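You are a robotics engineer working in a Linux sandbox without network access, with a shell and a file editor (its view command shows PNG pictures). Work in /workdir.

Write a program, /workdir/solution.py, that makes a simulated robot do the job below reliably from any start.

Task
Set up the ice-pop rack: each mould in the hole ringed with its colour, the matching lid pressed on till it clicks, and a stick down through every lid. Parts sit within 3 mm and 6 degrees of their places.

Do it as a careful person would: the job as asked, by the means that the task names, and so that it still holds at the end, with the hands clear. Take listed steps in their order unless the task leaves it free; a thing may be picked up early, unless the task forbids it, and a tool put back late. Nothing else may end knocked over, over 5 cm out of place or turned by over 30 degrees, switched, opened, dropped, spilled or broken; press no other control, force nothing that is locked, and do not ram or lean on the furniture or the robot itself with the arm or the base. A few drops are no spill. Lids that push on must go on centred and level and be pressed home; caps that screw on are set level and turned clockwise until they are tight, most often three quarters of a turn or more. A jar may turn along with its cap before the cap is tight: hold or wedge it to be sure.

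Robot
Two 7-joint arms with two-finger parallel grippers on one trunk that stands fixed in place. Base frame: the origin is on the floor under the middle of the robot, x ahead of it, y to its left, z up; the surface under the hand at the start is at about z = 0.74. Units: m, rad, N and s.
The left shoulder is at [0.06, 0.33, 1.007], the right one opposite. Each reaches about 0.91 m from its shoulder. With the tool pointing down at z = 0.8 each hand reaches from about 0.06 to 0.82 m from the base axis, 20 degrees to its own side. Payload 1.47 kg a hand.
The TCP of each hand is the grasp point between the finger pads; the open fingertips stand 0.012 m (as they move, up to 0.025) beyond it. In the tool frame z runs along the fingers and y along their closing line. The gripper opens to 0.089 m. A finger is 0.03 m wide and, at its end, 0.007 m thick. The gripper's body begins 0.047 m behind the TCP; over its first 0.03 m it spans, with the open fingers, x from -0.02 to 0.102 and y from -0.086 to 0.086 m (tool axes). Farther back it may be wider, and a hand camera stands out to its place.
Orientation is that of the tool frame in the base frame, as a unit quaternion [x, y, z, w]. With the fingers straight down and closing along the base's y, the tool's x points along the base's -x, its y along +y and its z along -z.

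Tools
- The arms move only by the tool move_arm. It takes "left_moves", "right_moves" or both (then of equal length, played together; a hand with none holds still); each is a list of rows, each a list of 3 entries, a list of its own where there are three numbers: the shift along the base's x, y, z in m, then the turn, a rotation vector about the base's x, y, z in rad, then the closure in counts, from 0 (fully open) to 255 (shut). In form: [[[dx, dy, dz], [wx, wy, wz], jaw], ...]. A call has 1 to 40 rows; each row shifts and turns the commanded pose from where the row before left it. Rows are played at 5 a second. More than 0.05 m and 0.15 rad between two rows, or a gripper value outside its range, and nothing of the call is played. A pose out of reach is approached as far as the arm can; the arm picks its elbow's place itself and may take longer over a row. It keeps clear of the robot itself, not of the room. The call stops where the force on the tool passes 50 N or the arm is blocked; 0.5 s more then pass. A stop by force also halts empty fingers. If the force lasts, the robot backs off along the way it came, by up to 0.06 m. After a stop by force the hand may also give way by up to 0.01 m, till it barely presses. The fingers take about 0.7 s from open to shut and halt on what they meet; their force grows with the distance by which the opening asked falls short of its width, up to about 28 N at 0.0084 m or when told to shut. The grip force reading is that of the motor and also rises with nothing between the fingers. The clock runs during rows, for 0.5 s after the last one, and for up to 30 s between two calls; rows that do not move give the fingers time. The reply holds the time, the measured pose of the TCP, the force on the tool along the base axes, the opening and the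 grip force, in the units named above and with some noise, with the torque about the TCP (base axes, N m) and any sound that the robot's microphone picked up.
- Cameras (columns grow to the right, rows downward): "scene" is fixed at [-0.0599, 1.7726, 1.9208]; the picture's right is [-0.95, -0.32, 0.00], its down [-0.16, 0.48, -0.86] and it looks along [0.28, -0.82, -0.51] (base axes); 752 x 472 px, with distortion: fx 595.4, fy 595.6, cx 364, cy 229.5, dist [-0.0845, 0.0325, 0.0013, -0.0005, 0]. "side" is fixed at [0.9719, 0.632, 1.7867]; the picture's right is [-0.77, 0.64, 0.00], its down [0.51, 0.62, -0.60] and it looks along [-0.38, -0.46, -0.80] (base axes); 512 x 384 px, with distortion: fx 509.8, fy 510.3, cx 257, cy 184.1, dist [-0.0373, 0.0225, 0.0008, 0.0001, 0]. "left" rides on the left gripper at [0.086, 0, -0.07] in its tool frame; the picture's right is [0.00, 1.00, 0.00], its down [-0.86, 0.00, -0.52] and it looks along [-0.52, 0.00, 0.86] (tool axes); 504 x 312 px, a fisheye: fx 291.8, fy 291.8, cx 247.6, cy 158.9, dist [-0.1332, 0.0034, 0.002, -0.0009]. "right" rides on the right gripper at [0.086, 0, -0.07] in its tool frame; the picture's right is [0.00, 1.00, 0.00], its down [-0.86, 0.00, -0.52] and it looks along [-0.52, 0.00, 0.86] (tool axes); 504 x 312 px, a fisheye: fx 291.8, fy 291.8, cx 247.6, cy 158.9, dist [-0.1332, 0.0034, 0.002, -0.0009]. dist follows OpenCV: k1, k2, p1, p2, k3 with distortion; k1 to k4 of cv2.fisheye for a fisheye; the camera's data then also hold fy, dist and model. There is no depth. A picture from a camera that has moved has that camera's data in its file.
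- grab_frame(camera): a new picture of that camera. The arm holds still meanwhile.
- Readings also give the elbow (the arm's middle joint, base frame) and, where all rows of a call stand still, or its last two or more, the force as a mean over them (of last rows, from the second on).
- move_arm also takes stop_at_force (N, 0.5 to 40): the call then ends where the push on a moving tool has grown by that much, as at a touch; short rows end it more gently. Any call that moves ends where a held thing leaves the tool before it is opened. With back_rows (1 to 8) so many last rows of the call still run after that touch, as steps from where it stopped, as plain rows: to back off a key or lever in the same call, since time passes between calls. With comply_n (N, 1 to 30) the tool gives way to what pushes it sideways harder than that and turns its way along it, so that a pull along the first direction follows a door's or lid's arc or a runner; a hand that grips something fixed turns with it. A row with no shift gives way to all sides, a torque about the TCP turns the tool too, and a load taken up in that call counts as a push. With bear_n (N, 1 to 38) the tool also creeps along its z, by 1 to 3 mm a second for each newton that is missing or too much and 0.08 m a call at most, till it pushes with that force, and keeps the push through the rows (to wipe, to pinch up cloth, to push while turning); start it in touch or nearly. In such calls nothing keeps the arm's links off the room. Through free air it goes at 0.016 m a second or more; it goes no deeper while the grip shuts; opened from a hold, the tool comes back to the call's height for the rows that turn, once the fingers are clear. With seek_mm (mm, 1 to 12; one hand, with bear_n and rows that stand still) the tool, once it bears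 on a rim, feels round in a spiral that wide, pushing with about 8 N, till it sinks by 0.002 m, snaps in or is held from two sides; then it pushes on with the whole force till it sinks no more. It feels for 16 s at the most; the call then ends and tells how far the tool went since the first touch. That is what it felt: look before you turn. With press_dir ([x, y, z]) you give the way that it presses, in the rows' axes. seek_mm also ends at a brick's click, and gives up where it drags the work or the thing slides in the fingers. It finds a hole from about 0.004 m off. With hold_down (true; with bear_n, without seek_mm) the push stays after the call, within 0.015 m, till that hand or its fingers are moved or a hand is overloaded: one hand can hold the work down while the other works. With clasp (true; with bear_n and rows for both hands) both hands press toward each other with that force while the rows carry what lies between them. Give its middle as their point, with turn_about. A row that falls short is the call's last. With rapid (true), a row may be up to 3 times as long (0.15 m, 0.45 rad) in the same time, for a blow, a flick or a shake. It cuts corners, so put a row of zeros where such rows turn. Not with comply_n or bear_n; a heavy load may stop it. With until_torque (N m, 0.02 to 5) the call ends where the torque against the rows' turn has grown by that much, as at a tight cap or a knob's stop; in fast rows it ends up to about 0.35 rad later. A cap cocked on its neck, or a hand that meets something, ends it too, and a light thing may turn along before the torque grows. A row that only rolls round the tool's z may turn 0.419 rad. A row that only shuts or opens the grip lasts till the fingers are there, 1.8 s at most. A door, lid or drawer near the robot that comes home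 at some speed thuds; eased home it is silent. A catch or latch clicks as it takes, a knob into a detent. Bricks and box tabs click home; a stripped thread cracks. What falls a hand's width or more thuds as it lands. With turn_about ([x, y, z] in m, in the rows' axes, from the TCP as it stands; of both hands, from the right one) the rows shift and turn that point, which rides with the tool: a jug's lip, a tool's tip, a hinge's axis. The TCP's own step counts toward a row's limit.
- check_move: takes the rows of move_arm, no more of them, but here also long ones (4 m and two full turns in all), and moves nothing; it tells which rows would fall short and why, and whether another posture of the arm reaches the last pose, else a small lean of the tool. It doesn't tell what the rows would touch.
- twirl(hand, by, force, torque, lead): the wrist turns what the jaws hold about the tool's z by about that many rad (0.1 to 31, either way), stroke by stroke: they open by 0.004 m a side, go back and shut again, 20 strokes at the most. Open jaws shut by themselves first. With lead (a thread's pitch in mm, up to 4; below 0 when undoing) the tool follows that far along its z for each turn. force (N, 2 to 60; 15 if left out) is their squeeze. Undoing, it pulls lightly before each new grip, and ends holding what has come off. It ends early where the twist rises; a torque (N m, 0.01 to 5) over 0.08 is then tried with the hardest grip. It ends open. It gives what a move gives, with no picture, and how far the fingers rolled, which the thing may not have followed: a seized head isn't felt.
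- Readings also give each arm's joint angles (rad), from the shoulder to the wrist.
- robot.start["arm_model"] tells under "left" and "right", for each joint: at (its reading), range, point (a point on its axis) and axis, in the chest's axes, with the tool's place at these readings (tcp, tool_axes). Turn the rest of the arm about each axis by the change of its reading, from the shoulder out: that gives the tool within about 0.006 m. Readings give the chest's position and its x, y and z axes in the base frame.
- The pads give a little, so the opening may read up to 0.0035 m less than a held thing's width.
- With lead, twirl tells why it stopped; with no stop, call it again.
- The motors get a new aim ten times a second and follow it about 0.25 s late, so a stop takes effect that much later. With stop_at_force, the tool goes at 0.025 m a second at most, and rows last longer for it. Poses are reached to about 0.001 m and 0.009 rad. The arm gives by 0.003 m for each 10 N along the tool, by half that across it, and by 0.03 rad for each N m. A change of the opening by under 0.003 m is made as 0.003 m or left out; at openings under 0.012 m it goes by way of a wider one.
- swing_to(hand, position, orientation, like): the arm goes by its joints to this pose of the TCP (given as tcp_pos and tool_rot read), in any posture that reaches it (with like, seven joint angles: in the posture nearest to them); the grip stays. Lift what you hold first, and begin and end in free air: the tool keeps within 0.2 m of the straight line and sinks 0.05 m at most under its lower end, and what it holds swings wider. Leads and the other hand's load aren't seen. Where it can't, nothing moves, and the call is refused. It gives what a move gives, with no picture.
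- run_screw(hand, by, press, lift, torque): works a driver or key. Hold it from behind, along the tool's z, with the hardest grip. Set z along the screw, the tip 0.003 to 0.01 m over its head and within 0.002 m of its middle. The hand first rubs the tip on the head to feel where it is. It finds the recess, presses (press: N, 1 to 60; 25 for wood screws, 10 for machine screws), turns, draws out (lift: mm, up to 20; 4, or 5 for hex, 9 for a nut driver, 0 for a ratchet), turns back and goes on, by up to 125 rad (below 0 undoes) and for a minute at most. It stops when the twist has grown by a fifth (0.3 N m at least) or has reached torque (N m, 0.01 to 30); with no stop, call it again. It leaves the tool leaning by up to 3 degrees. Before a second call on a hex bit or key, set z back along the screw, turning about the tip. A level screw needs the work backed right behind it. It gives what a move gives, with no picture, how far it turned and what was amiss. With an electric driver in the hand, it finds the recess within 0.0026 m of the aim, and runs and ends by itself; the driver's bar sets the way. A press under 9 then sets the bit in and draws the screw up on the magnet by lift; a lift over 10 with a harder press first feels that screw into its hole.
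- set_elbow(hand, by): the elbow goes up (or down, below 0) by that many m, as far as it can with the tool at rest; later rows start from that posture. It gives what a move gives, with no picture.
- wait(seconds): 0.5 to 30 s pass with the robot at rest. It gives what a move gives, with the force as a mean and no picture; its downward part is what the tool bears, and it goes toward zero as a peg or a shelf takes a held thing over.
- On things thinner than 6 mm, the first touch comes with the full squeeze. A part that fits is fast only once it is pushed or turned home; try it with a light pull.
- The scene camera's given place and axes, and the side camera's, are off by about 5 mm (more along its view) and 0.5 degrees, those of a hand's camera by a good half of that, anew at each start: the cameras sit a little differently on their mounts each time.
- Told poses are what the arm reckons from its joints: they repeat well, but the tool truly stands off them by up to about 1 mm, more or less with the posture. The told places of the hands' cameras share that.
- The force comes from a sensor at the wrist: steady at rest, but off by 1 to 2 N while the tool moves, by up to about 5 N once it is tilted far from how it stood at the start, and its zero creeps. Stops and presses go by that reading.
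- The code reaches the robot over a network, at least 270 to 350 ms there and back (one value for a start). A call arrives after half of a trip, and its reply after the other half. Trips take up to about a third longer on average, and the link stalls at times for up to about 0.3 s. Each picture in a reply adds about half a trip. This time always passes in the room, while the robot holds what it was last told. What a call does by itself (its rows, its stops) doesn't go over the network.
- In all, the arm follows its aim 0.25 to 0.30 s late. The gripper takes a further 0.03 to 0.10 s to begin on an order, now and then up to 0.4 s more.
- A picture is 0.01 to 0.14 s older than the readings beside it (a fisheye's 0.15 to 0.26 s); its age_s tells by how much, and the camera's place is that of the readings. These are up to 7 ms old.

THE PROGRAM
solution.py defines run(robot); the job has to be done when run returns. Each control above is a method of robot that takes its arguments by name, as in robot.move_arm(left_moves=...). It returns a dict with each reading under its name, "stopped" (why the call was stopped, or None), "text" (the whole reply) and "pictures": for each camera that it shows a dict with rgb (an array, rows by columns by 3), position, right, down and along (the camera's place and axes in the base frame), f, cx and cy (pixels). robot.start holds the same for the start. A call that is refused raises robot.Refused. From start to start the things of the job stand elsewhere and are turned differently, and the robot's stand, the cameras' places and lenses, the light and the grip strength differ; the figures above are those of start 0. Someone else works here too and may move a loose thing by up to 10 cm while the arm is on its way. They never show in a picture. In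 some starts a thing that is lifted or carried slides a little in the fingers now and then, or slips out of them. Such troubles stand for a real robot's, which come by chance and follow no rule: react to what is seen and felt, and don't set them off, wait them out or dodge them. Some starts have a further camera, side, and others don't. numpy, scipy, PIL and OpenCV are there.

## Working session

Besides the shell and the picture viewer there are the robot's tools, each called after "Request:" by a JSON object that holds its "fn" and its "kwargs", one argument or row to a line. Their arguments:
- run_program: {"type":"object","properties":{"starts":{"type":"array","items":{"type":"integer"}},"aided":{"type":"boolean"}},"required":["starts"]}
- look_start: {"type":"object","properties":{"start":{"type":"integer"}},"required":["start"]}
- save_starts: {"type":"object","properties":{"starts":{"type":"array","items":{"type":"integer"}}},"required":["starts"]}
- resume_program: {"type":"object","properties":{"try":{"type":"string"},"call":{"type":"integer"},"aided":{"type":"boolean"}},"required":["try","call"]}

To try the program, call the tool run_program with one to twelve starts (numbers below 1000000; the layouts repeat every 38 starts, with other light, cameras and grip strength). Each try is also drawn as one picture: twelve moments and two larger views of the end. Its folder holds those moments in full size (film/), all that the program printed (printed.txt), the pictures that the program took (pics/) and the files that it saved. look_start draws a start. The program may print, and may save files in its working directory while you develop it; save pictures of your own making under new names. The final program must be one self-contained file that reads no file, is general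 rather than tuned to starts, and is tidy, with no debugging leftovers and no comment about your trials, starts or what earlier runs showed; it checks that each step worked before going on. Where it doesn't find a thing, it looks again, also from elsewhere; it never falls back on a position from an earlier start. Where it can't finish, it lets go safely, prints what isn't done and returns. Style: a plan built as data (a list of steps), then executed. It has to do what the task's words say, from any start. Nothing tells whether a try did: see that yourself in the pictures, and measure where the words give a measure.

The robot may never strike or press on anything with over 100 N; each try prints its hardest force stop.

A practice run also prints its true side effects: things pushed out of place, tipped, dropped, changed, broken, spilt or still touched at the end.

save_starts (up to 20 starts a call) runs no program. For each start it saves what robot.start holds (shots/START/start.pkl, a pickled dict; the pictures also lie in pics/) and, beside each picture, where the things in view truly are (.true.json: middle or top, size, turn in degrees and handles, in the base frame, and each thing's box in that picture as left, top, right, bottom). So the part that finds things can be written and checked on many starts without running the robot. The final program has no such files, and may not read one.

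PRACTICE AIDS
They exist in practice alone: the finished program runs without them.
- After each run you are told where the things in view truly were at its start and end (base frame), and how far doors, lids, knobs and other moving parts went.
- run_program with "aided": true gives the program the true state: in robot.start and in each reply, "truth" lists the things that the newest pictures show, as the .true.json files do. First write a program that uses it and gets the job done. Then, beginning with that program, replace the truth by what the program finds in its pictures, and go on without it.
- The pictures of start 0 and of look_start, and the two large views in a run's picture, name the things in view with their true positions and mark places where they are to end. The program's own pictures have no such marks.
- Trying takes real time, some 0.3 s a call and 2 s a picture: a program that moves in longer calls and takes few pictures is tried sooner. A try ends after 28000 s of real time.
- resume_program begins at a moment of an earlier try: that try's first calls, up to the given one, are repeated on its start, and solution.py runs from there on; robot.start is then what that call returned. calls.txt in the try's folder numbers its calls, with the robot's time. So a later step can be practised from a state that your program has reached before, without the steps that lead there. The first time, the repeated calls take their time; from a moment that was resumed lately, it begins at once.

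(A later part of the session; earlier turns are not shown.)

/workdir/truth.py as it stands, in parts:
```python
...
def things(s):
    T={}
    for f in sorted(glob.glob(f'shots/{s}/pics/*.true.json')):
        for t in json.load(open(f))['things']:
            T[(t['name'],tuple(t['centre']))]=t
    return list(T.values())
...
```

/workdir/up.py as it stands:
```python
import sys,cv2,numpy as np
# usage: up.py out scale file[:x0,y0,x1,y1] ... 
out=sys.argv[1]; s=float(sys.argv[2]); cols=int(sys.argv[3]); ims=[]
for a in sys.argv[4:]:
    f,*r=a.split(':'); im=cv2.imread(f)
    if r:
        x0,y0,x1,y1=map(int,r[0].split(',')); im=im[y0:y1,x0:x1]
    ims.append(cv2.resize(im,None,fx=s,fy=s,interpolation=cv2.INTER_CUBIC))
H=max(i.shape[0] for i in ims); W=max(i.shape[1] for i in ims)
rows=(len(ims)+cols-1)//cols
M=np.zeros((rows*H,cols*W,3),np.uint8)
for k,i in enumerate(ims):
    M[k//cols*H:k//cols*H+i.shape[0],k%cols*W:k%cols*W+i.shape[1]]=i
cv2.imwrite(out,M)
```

View /workdir/v/a.png

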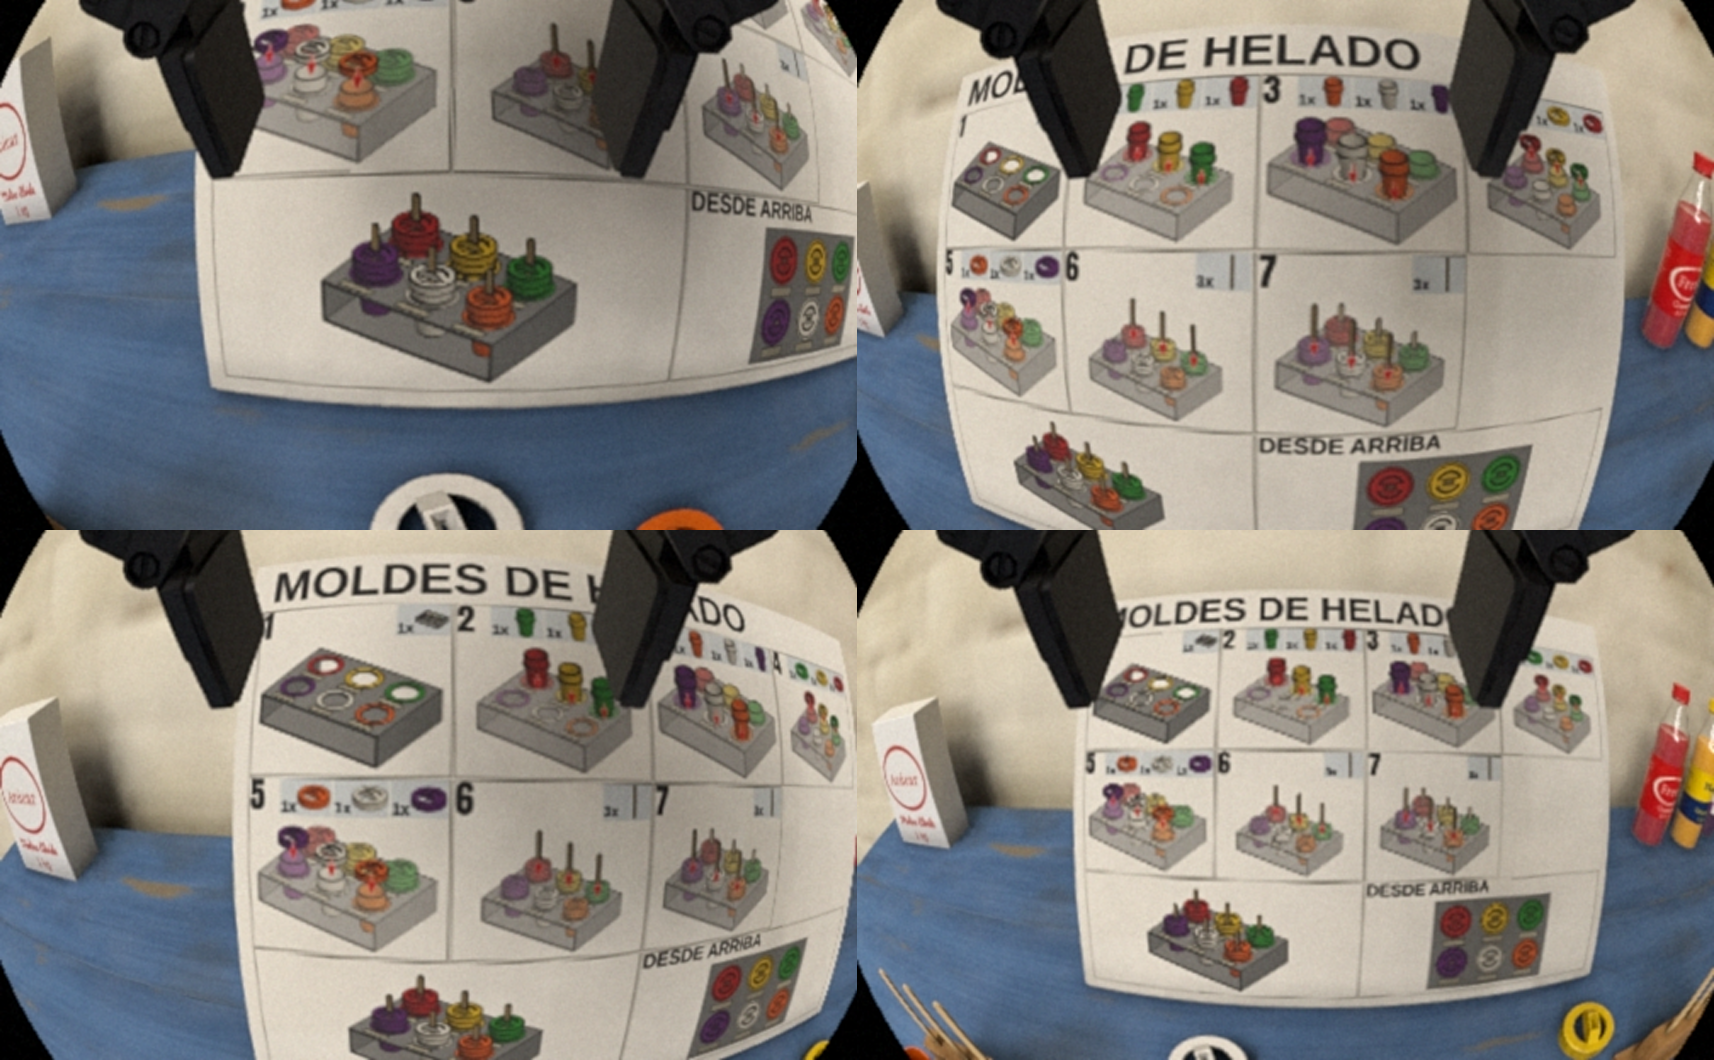

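View /workdir/v/b.png

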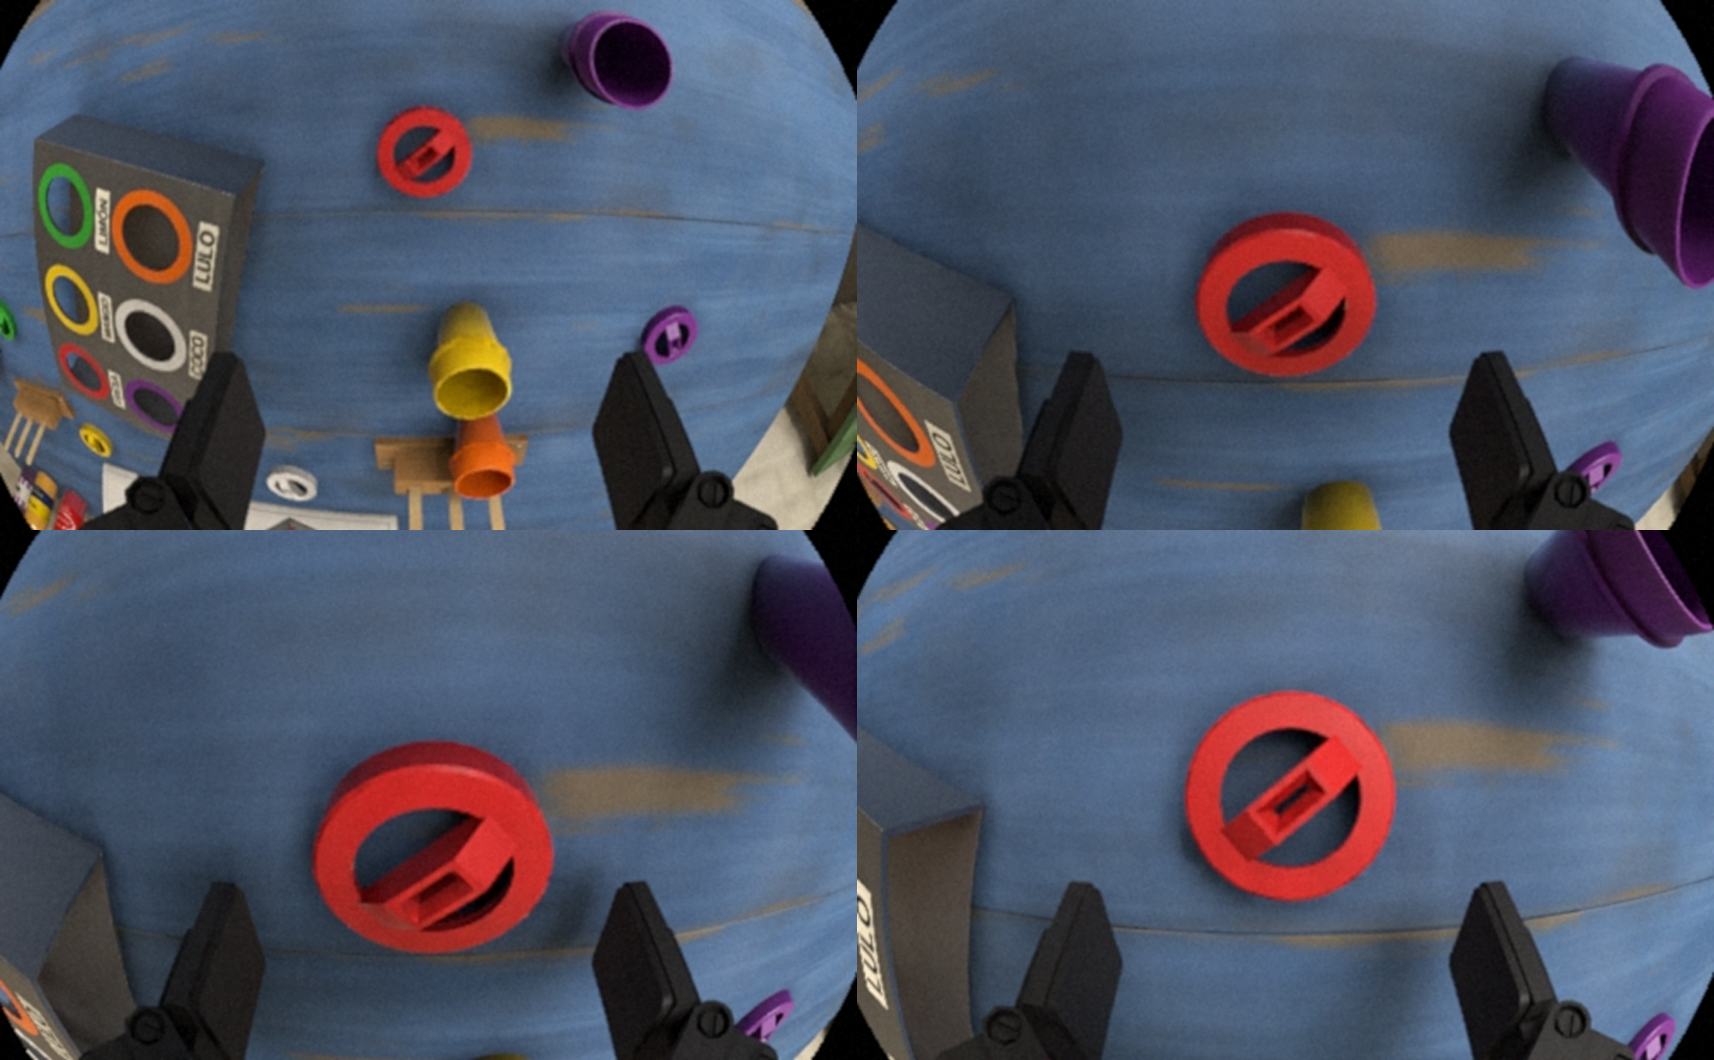

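View /workdir/v/c.png

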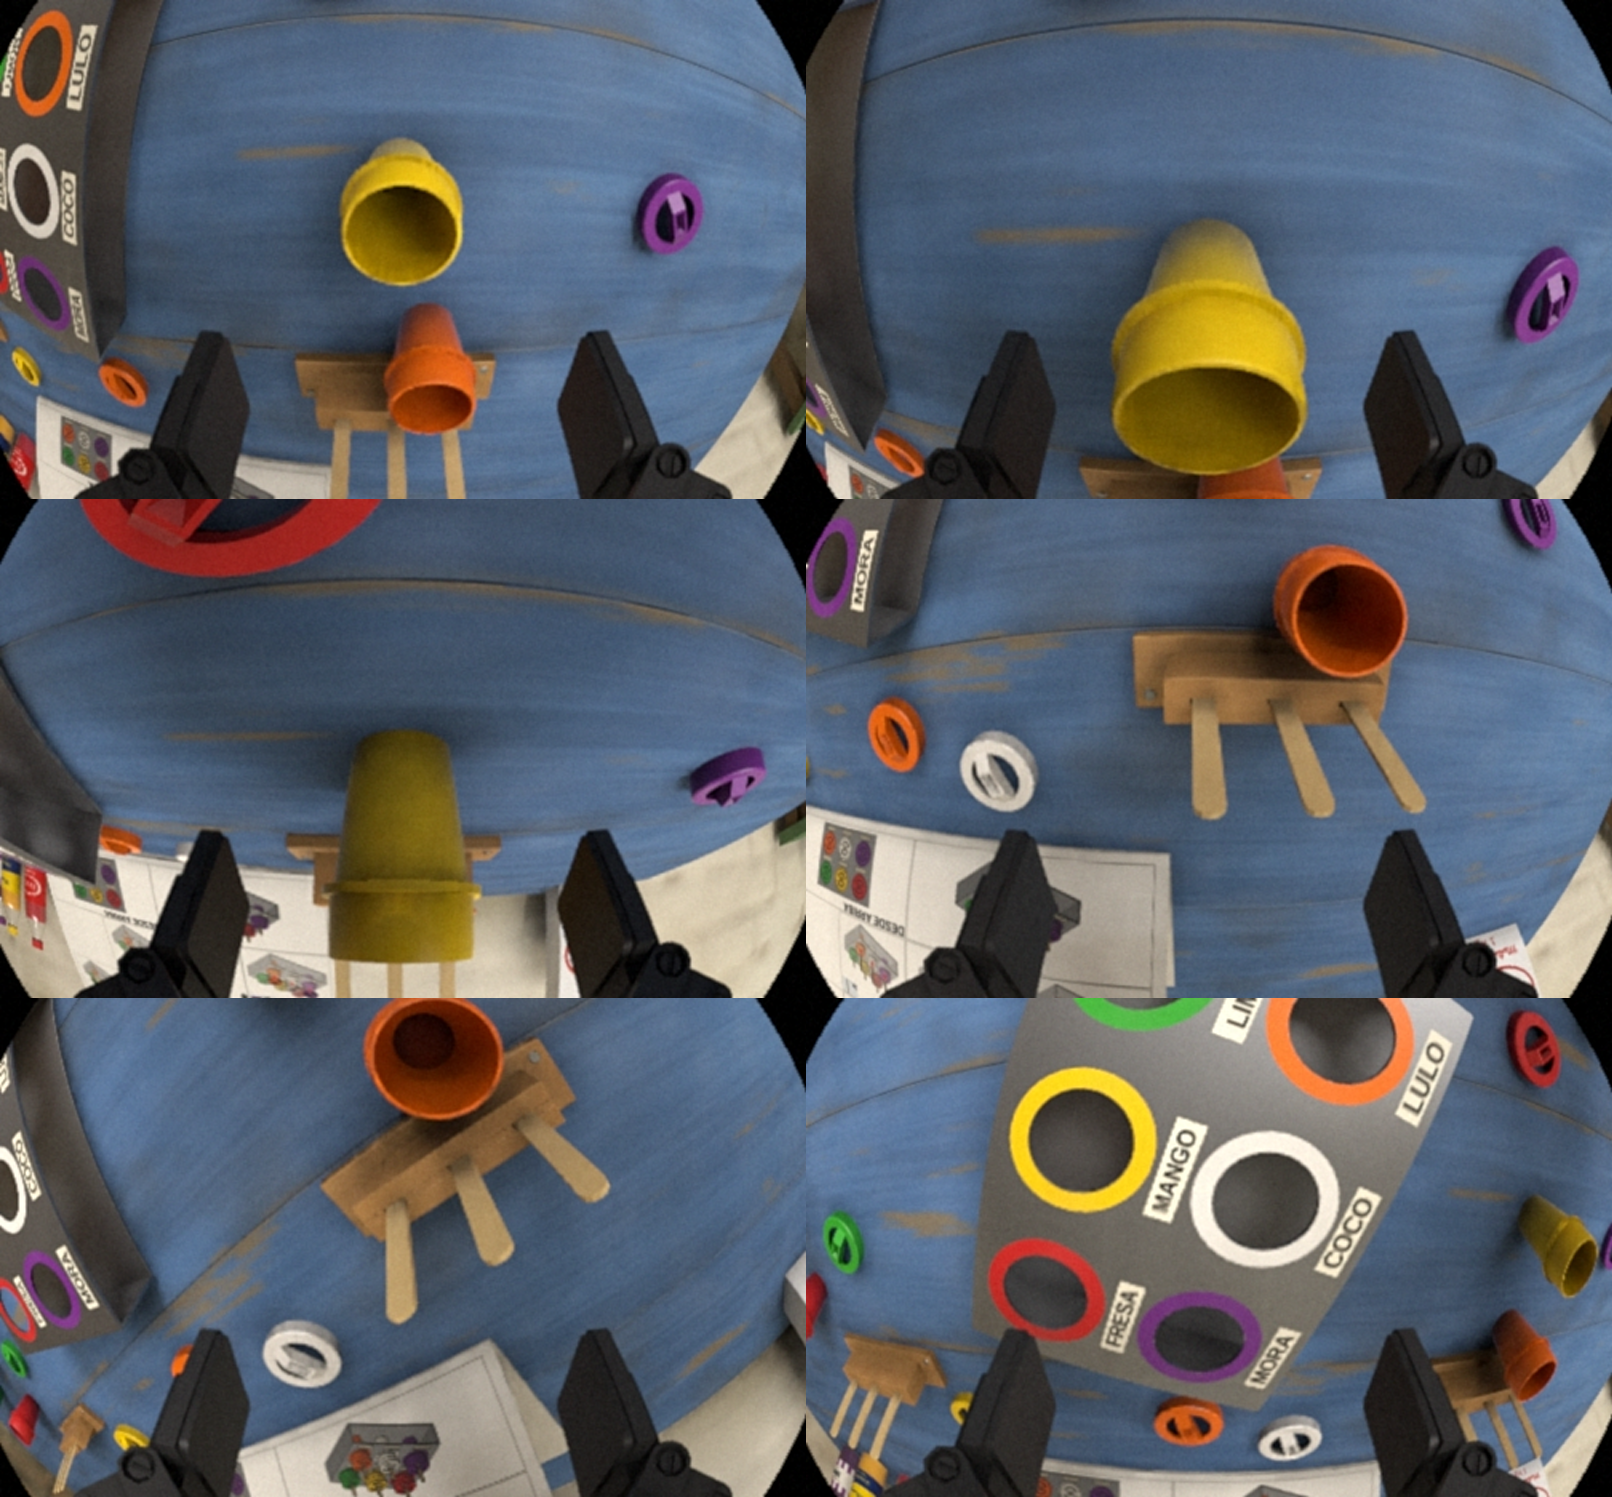

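```bash
cd /workdir; cat > cam.py <<'E'
import numpy as np, cv2, pickle
def proj(p,P):
    P=np.asarray(P,float)
    Q=(P-p['position'])@np.array([p['right'],p['down'],p['along']]).T
    r=np.hypot(Q[...,0],Q[...,1])+1e-12; th=np.arctan2(r,Q[...,2]); k=p['dist']; t2=th*th
    d=th*(1+t2*(k[0]+t2*(k[1]+t2*(k[2]+t2*k[3]))))
    return np.stack([p['cx']+p['f']*d*Q[...,0]/r,p['cy']+p['fy']*d*Q[...,1]/r],-1)
def ortho(p,c,ax,ay,w,h,res):
    u=(np.arange(int(w/res)+1)*res-w/2); v=(h/2-np.arange(int(h/res)+1)*res)
    P=np.array(c)+u[None,:,None]*np.array(ax)+v[:,None,None]*np.array(ay)
    uv=proj(p,P).astype(np.float32)
    return cv2.remap(p['rgb'],uv[...,0],uv[...,1],cv2.INTER_CUBIC)
def grid(im,res,step=0.01):
    im=im.copy(); H,W=im.shape[:2]; n=int(round(step/res))
    for i in range(-40,41):
        for j in range(-40,41):
            x=W//2+i*n; y=H//2+j*n
            if 0<=x<W and 0<=y<H: cv2.circle(im,(x,y),2 if (i%5==0 and j%5==0) else 1,(0,255,255),-1)
    return im
E
cat > m1.py <<'E'
from cam import *; from truth import *
acc=[]
for s in range(38):
    d=pickle.load(open(f'shots/{s}/start.pkl','rb')); rk=[t for t in things(s) if 'rack' in t['name']][0]
    a=np.radians(rk['yaw']); c=rk['centre'][:2]+[0.8]
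    for h in('left','right'):
        p=d['pictures'][h]; uv=proj(p,c)
        if 120<uv[0]<390 and 60<uv[1]<170:
            acc.append(ortho(p,c,[np.cos(a),np.sin(a),0],[-np.sin(a),np.cos(a),0],0.28,0.2,0.00025))
print(len(acc))
m=np.median(acc,0).astype(np.uint8)
cv2.imwrite('v/a.png',grid(m,0.00025)[:,:,::-1])
E
python3 m1.py; python3 up.py v/b.png 8 1 runs/003_start0/card3.png:50,0,160,60;python3 up.py v/c.png 8 2 runs/003_start0/card1.png:85,30,175,110 runs/003_start0/card5.png:0,90,90,185
```

```text
14
```

View /workdir/v/a.png

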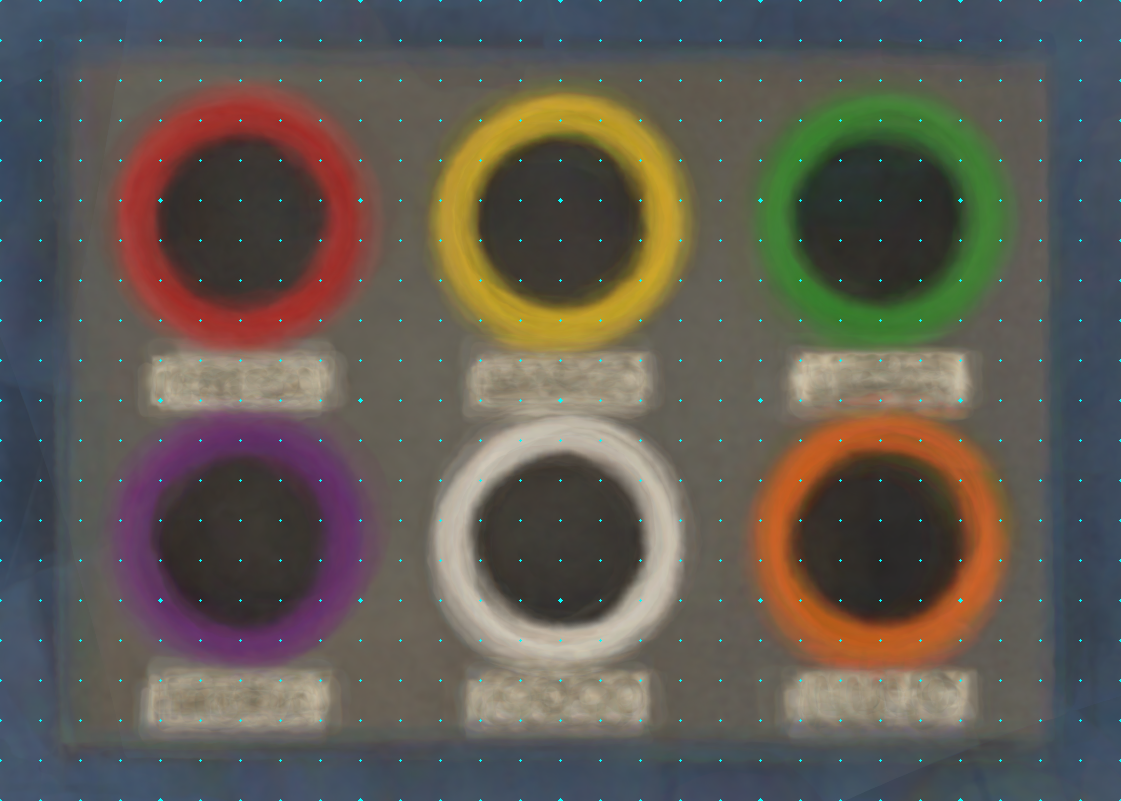

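View /workdir/v/c.png

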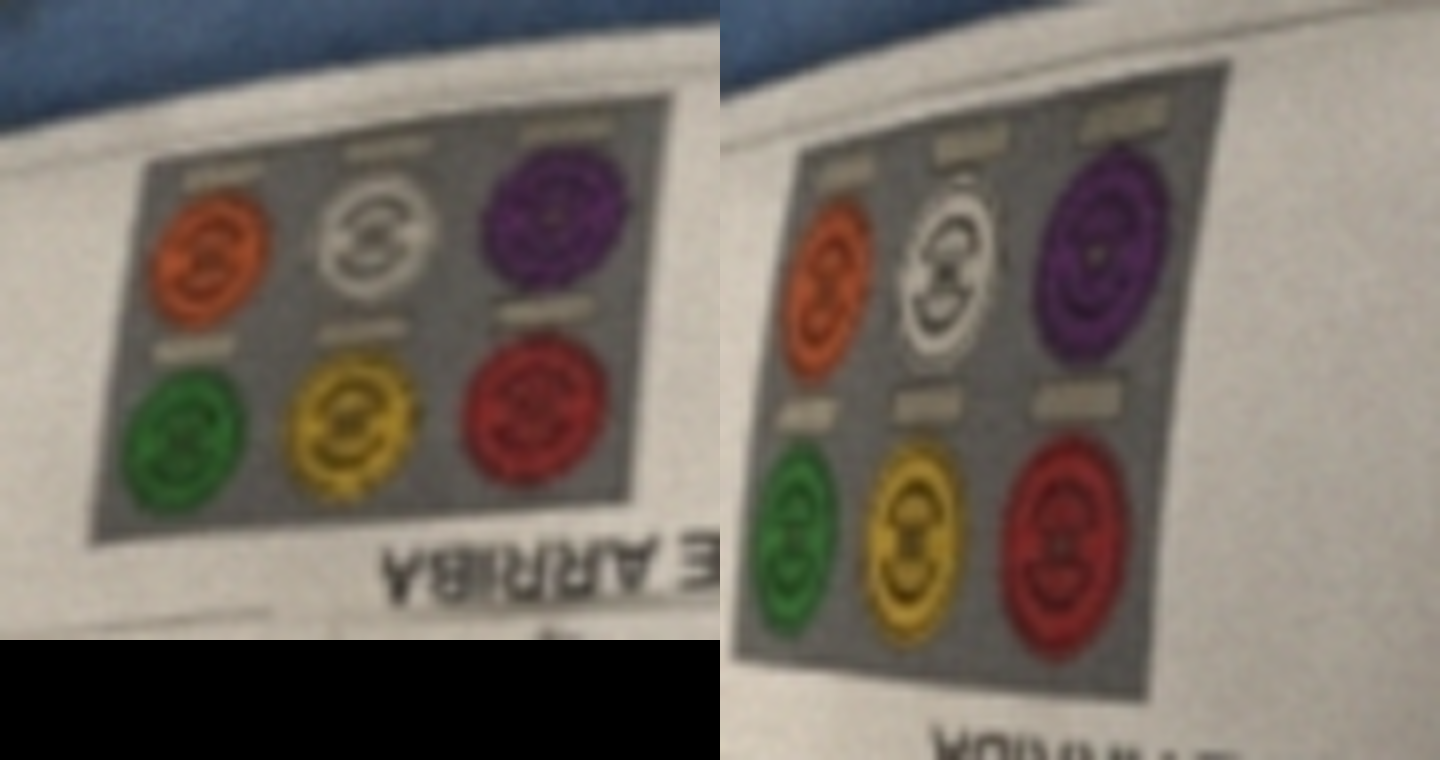

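```bash
cd /workdir; cat > xlib.py <<'E'
import numpy as np, pickle, cv2
from scipy.spatial.transform import Rotation as Rot
DOWN=Rot.from_quat([0,1,0,0])
def yaw(a,pitch=0): return Rot.from_euler('z',a,degrees=True)*Rot.from_euler('y',-pitch,degrees=True)*DOWN
class X:
    def __init__(s,robot):
        s.r=robot; s.st=robot.start; s.n=0
        s.jaw={h:0 if s.st[h+'_gripper_width']>0.087 else 255 for h in('left','right')}; s.yaw={'left':0,'right':0}
    def pose(s,h): return np.array(s.st[h+'_tcp_pos']),Rot.from_quat(s.st[h+'_tool_rot'])
    def say(s,h,tag):
        st=s.st
        extra=[l for l in st['text'].split('\n') if not l.startswith(('left_','right_','chest','t:','left j','right j','truth'))]
        print(tag,'t',st['t'],st[h+'_tcp_pos'],'F',st[h+'_force'],'w',st[h+'_gripper_width'],st[h+'_grip_force'],'el',st[h+'_elbow'][2],'q7',st[h+'_joint angles'][6],st['stopped'],extra)
    def go(s,h,p=None,a=None,pitch=0,jaw=None,step=0.04,hold=1,**kw):
        p0,R0=s.pose(h); p=p0 if p is None else np.array(p)
        if a is None: a=s.yaw[h]
        if jaw is not None: s.jaw[h]=jaw
        Rt=yaw(a,pitch); da=np.radians(a-s.yaw[h]); s.yaw[h]=a
        res=(R0.inv()*Rot.from_rotvec([0,0,-da])*Rt).as_rotvec(); d=p-p0
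        n=max(1,int(np.ceil(max(np.linalg.norm(d)/step,(abs(da)+np.linalg.norm(res))/0.14))))
        Rs=[Rot.from_rotvec([0,0,da*i/n])*R0*Rot.from_rotvec(res*i/n) for i in range(n+1)]
        rows=[[list(d/n),list((Rs[i+1]*Rs[i].inv()).as_rotvec()),s.jaw[h]] for i in range(n)]+[[[0,0,0],[0,0,0],s.jaw[h]]]*hold
        for i in range(0,len(rows),40): s.st=s.r.move_arm(**{h+'_moves':rows[i:i+40]},**kw)
        s.say(h,'go '+str(np.round(p,4)))
        return s.st
    def rel(s,h,d,n=1,jaw=None,hold=0,**kw):
        if jaw is not None: s.jaw[h]=jaw
        rows=[[list(np.array(d)/n),[0,0,0],s.jaw[h]]]*n+[[[0,0,0],[0,0,0],s.jaw[h]]]*hold
        s.st=s.r.move_arm(**{h+'_moves':rows},**kw); s.say(h,'rel '+str(d)+str(kw))
    def grip(s,h,jaw): s.rel(h,[0,0,0],jaw=jaw,hold=2)
    def snap(s,c,name):
        g=s.r.grab_frame(camera=c); p=g['pictures'][c]
        pickle.dump((p,{k:v for k,v in s.st.items() if k not in('pictures',)},g.get('truth')),open(name+'.pkl','wb'))
        cv2.imwrite(name+'.png',p['rgb'][:,:,::-1])
        s.truth=g.get('truth'); s.keys=list(g)
        return p
    def tr(s,*names):
        for i,t in enumerate(s.truth or []):
            if any(n in t['name'] for n in names): print('   T',i,t['name'],t['centre'],t['yaw'],t['tilt'],t['foot_top_z'])
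E
cat xlib.py > solution.py; cat >> solution.py <<'E'
def run(robot):
    x=X(robot); h='left'
    x.go('right',[0.40,-0.50,1.05],-20)
    x.go(h,[0.45,0.5,0.9],90)
    for j in(0,60,110,180,245):
        x.go(h,[0.45,0.5,0.775],jaw=j,hold=4); x.rel(h,[0,0,-0.03],15,stop_at_force=3); x.rel(h,[0,0,0.01],hold=2)
        x.snap(h,f'jaw{j}')
    x.go(h,[0.45,0.4,0.95],jaw=0)
    c=np.array([0.484,0.0476,0])
    for a in (30,90,150,210,270):
        x.go(h,c+[0,0,0.93],a); x.snap(h,f'cal{a}')
    print(x.keys)
    x.go(h,c+[0,0,0.93],180,20); x.snap(h,f'calp')
    ra=np.radians(160); A=np.array([[np.cos(ra),-np.sin(ra)],[np.sin(ra),np.cos(ra)]])
    hole=np.array([0.482,0.042])+A@[0,0.046]
    x.go(h,[0.519,0.291,0.9],180); x.snap(h,'m0')
    x.go(h,[0.519,0.291,0.822]); x.grip(h,255); x.snap(h,'m1'); x.tr('yellow ice')
    x.go(h,[0.519,0.291,0.92]); x.snap(h,'m2'); x.tr('yellow ice')
    x.go(h,[*hole,0.92]); x.snap(h,'m3'); x.tr('yellow ice')
    x.go(h,[*hole,0.84]); x.rel(h,[0,0,-0.02],10,stop_at_force=4); x.snap(h,'m4'); x.tr('yellow ice')
    x.grip(h,80); x.go(h,[*hole,0.9]); x.snap(h,'m5'); x.tr('yellow ice','rack')
    # red lid on yellow mould, arbitrary yaw
    x.go(h,[0.394,0.262,0.9],130,jaw=0); x.snap(h,'l0')
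    x.go(h,[0.394,0.262,0.7635]); x.grip(h,255); x.snap(h,'l1'); x.tr('red sl')
    x.go(h,[0.394,0.262,0.9]); x.snap(h,'l2'); x.tr('red sl')
    x.go(h,[*hole,0.88],180); x.snap(h,'l3'); x.tr('red sl')
    x.go(h,[*hole,0.85]); x.rel(h,[0,0,-0.02],10,stop_at_force=3); x.snap(h,'l4'); x.tr('red sl')
    for i in range(10): x.rel(h,[0,0,-0.001],hold=2)
    x.snap(h,'l5'); x.tr('red sl','yellow ice')
    x.rel(h,[0,0,0.004],hold=2)
    x.grip(h,60); x.go(h,[*hole,0.9]); x.snap(h,'l6'); x.tr('red sl','yellow ice','rack')
    x.go(h,[0.672,0.255,0.95],90,jaw=180); x.snap(h,'s0')
    x.go(h,[0.672,0.255,0.872]); x.snap(h,'s1'); x.grip(h,255); x.snap(h,'s2'); x.tr('stick')
    x.go(h,[0.672,0.255,0.98],step=0.02); x.snap(h,'s3'); x.tr('stick')
    x.go(h,[*hole,0.98],180); x.snap(h,'s4'); x.tr('stick')
    x.go(h,[*hole,0.962]); x.snap(h,'s5'); x.tr('stick')
    x.rel(h,[0,0,-0.03],15,stop_at_force=3); x.snap(h,'s6'); x.tr('stick')
    for i in range(8): x.rel(h,[0,0,-0.01],5,stop_at_force=8,hold=2)
    x.snap(h,'s7'); x.tr('stick')
    x.grip(h,180); x.go(h,[*hole,0.93]); x.snap(h,'s8'); x.tr('stick','red sl','yellow ice','rack')
E
```

```text
(no output)
```

Request:
{"fn": "run_program", "kwargs": {
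  "starts": [0],
  "aided": true
}}

```text
start 0: the program ran to its end; ended at 171 s after 103 calls; force stops 0; side effects: none; picture: runs/004_start0/film.png
truly, at the start (base frame, m): ice-pop rack middle [0.482, 0.042, 0.77], turned 160.0 degrees; red ice-pop mould middle [0.596, -0.336, 0.777], turned 46.0 degrees; lolly stick middle [0.672, 0.323, 0.807], turned -90.0 degrees; yellow ice-pop mould middle [0.519, 0.291, 0.777], turned -105.0 degrees; lolly stick middle [0.672, 0.289, 0.807], turned -90.0 degrees; green ice-pop mould middle [0.519, -0.452, 0.777], turned 150.0 degrees; lolly stick middle [0.672, 0.255, 0.807], turned -90.0 degrees; purple ice-pop mould middle [0.323, 0.357, 0.777], turned -95.0 degrees; lolly stick middle [0.672, -0.213, 0.807], turned -90.0 degrees; white ice-pop mould middle [0.487, -0.338, 0.777], turned -109.0 degrees; lolly stick middle [0.672, -0.247, 0.807], turned -90.0 degrees; orange ice-pop mould middle [0.624, 0.308, 0.777], turned 175.0 degrees; lolly stick middle [0.672, -0.281, 0.807], turned -90.0 degrees; red slotted lid middle [0.394, 0.262, 0.749], turned -50.0 degrees; yellow slotted lid middle [0.73, -0.161, 0.749], turned 167.0 degrees; green slotted lid middle [0.543, -0.247, 0.749], turned 139.0 degrees
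truly, at the end (base frame, m): ice-pop rack middle [0.482, 0.042, 0.77], turned 160.0 degrees; red ice-pop mould middle [0.596, -0.336, 0.777], turned 46.0 degrees; lolly stick middle [0.672, 0.323, 0.807], turned -90.0 degrees; yellow ice-pop mould middle [0.467, -0.002, 0.787], turned -110.0 degrees; lolly stick middle [0.672, 0.289, 0.807], turned -90.0 degrees; green ice-pop mould middle [0.519, -0.452, 0.777], turned 150.0 degrees; lolly stick middle [0.466, -0.002, 0.81], turned 1.0 degrees; purple ice-pop mould middle [0.323, 0.357, 0.777], turned -95.0 degrees; lolly stick middle [0.672, -0.213, 0.807], turned -90.0 degrees; white ice-pop mould middle [0.487, -0.338, 0.777], turned -109.0 degrees; lolly stick middle [0.672, -0.247, 0.807], turned -90.0 degrees; orange ice-pop mould middle [0.624, 0.308, 0.777], turned 175.0 degrees; lolly stick middle [0.672, -0.281, 0.807], turned -90.0 degrees; red slotted lid middle [0.466, -0.002, 0.824], turned 0.0 degrees; yellow slotted lid middle [0.73, -0.161, 0.749], turned 167.0 degrees; green slotted lid middle [0.543, -0.247, 0.749], turned 139.0 degrees
q7 0.674 None []
rel [0, 0, -0.01]{'stop_at_force': 8} t 158.1 [0.4667, -0.0015, 0.892] F [0.1, -0.1, -0.1] w 0.0021 24.1 el 1.2769 q7 0.674 None []
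rel [0, 0, -0.01]{'stop_at_force': 8} t 160.4 [0.4669, -0.0016, 0.8819] F [-0.1, 0.2, -0.1] w 0.0021 24.1 el 1.2751 q7 0.672 None []
rel [0, 0, -0.01]{'stop_at_force': 8} t 162.8 [0.4676, -0.0023, 0.876] F [-1.1, 0.7, 6.5] w 0.0021 24.3 el 1.2731 q7 0.67 None []
rel [0, 0, -0.01]{'stop_at_force': 8} t 164.6 [0.4674, -0.0021, 0.8759] F [0.1, 0.2, 0.2] w 0.0021 24.5 el 1.274 q7 0.674 stopped in row 5 (left hand): the force on the tool changed by as much as was asked; the commanded pose now lies on the row's line, as far along as the tool got ["stopped in row 5 (left hand): the force on the tool changed by as much as was asked; the commanded pose now lies on the row's line, as far along as the tool got"]
rel [0, 0, -0.01]{'stop_at_force': 8} t 166.5 [0.467, -0.0017, 0.8758] F [0.2, 0.2, 0.5] w 0.0021 24.2 el 1.2739 q7 0.672 stopped in row 5 (left hand): the force on the tool changed by as much as was asked; the commanded pose now lies on the row's line, as far along as the tool got ["stopped in row 5 (left hand): the force on the tool changed by as much as was asked; the commanded pose now lies on the row's line, as far along as the tool got"]
   T 2 lolly stick [0.672, 0.323, 0.807] -90.0 1 [0.75, 0.864]
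   T 4 lolly stick [0.672, 0.289, 0.807] -90.0 1 [0.75, 0.864]
   T 6 lolly stick [0.466, -0.002, 0.81] 1.0 0 [0.753, 0.867]
   T 8 lolly stick [0.672, -0.213, 0.807] -90.0 1 [0.75, 0.864]
   T 10 lolly stick [0.672, -0.247, 0.807] -90.0 1 [0.75, 0.864]
   T 12 lolly stick [0.672, -0.281, 0.807] -90.0 1 [0.75, 0.864]
rel [0, 0, 0]{} t 169.2 [0.4669, -0.001, 0.876] F [0.3, 0.1, 0.1] w 0.026 0.2 el 1.2741 q7 0.675 None []
go [ 0.4663 -0.0012  0.93  ] t 170.7 [0.4659, -0.0017, 0.9301] F [0.1, 0.0, -0.3] w 0.026 0.1 el 1.282 q7 0.681 None []
   T 0 ice-pop rack [0.482, 0.042, 0.77] 160.0 0 [0.74, 0.8]
   T 2 lolly stick [0.672, 0.323, 0.807] -90.0 1 [0.75, 0.864]
   T 3 yellow ice-pop mould [0.467, -0.002, 0.787] -110.0 0 [0.75, 0.824]
   T 4 lolly stick [0.672, 0.289, 0.807] -90.0 1 [0.75, 0.864]
   T 6 lolly stick [0.466, -0.002, 0.81] 1.0 1 [0.753, 0.867]
   T 8 lolly stick [0.672, -0.213, 0.807] -90.0 1 [0.75, 0.864]
   T 10 lolly stick [0.672, -0.247, 0.807] -90.0 1 [0.75, 0.864]
   T 12 lolly stick [0.672, -0.281, 0.807] -90.0 1 [0.75, 0.864]
   T 13 red slotted lid [0.466, -0.002, 0.824] 0.0 0 [0.815, 0.834]
```

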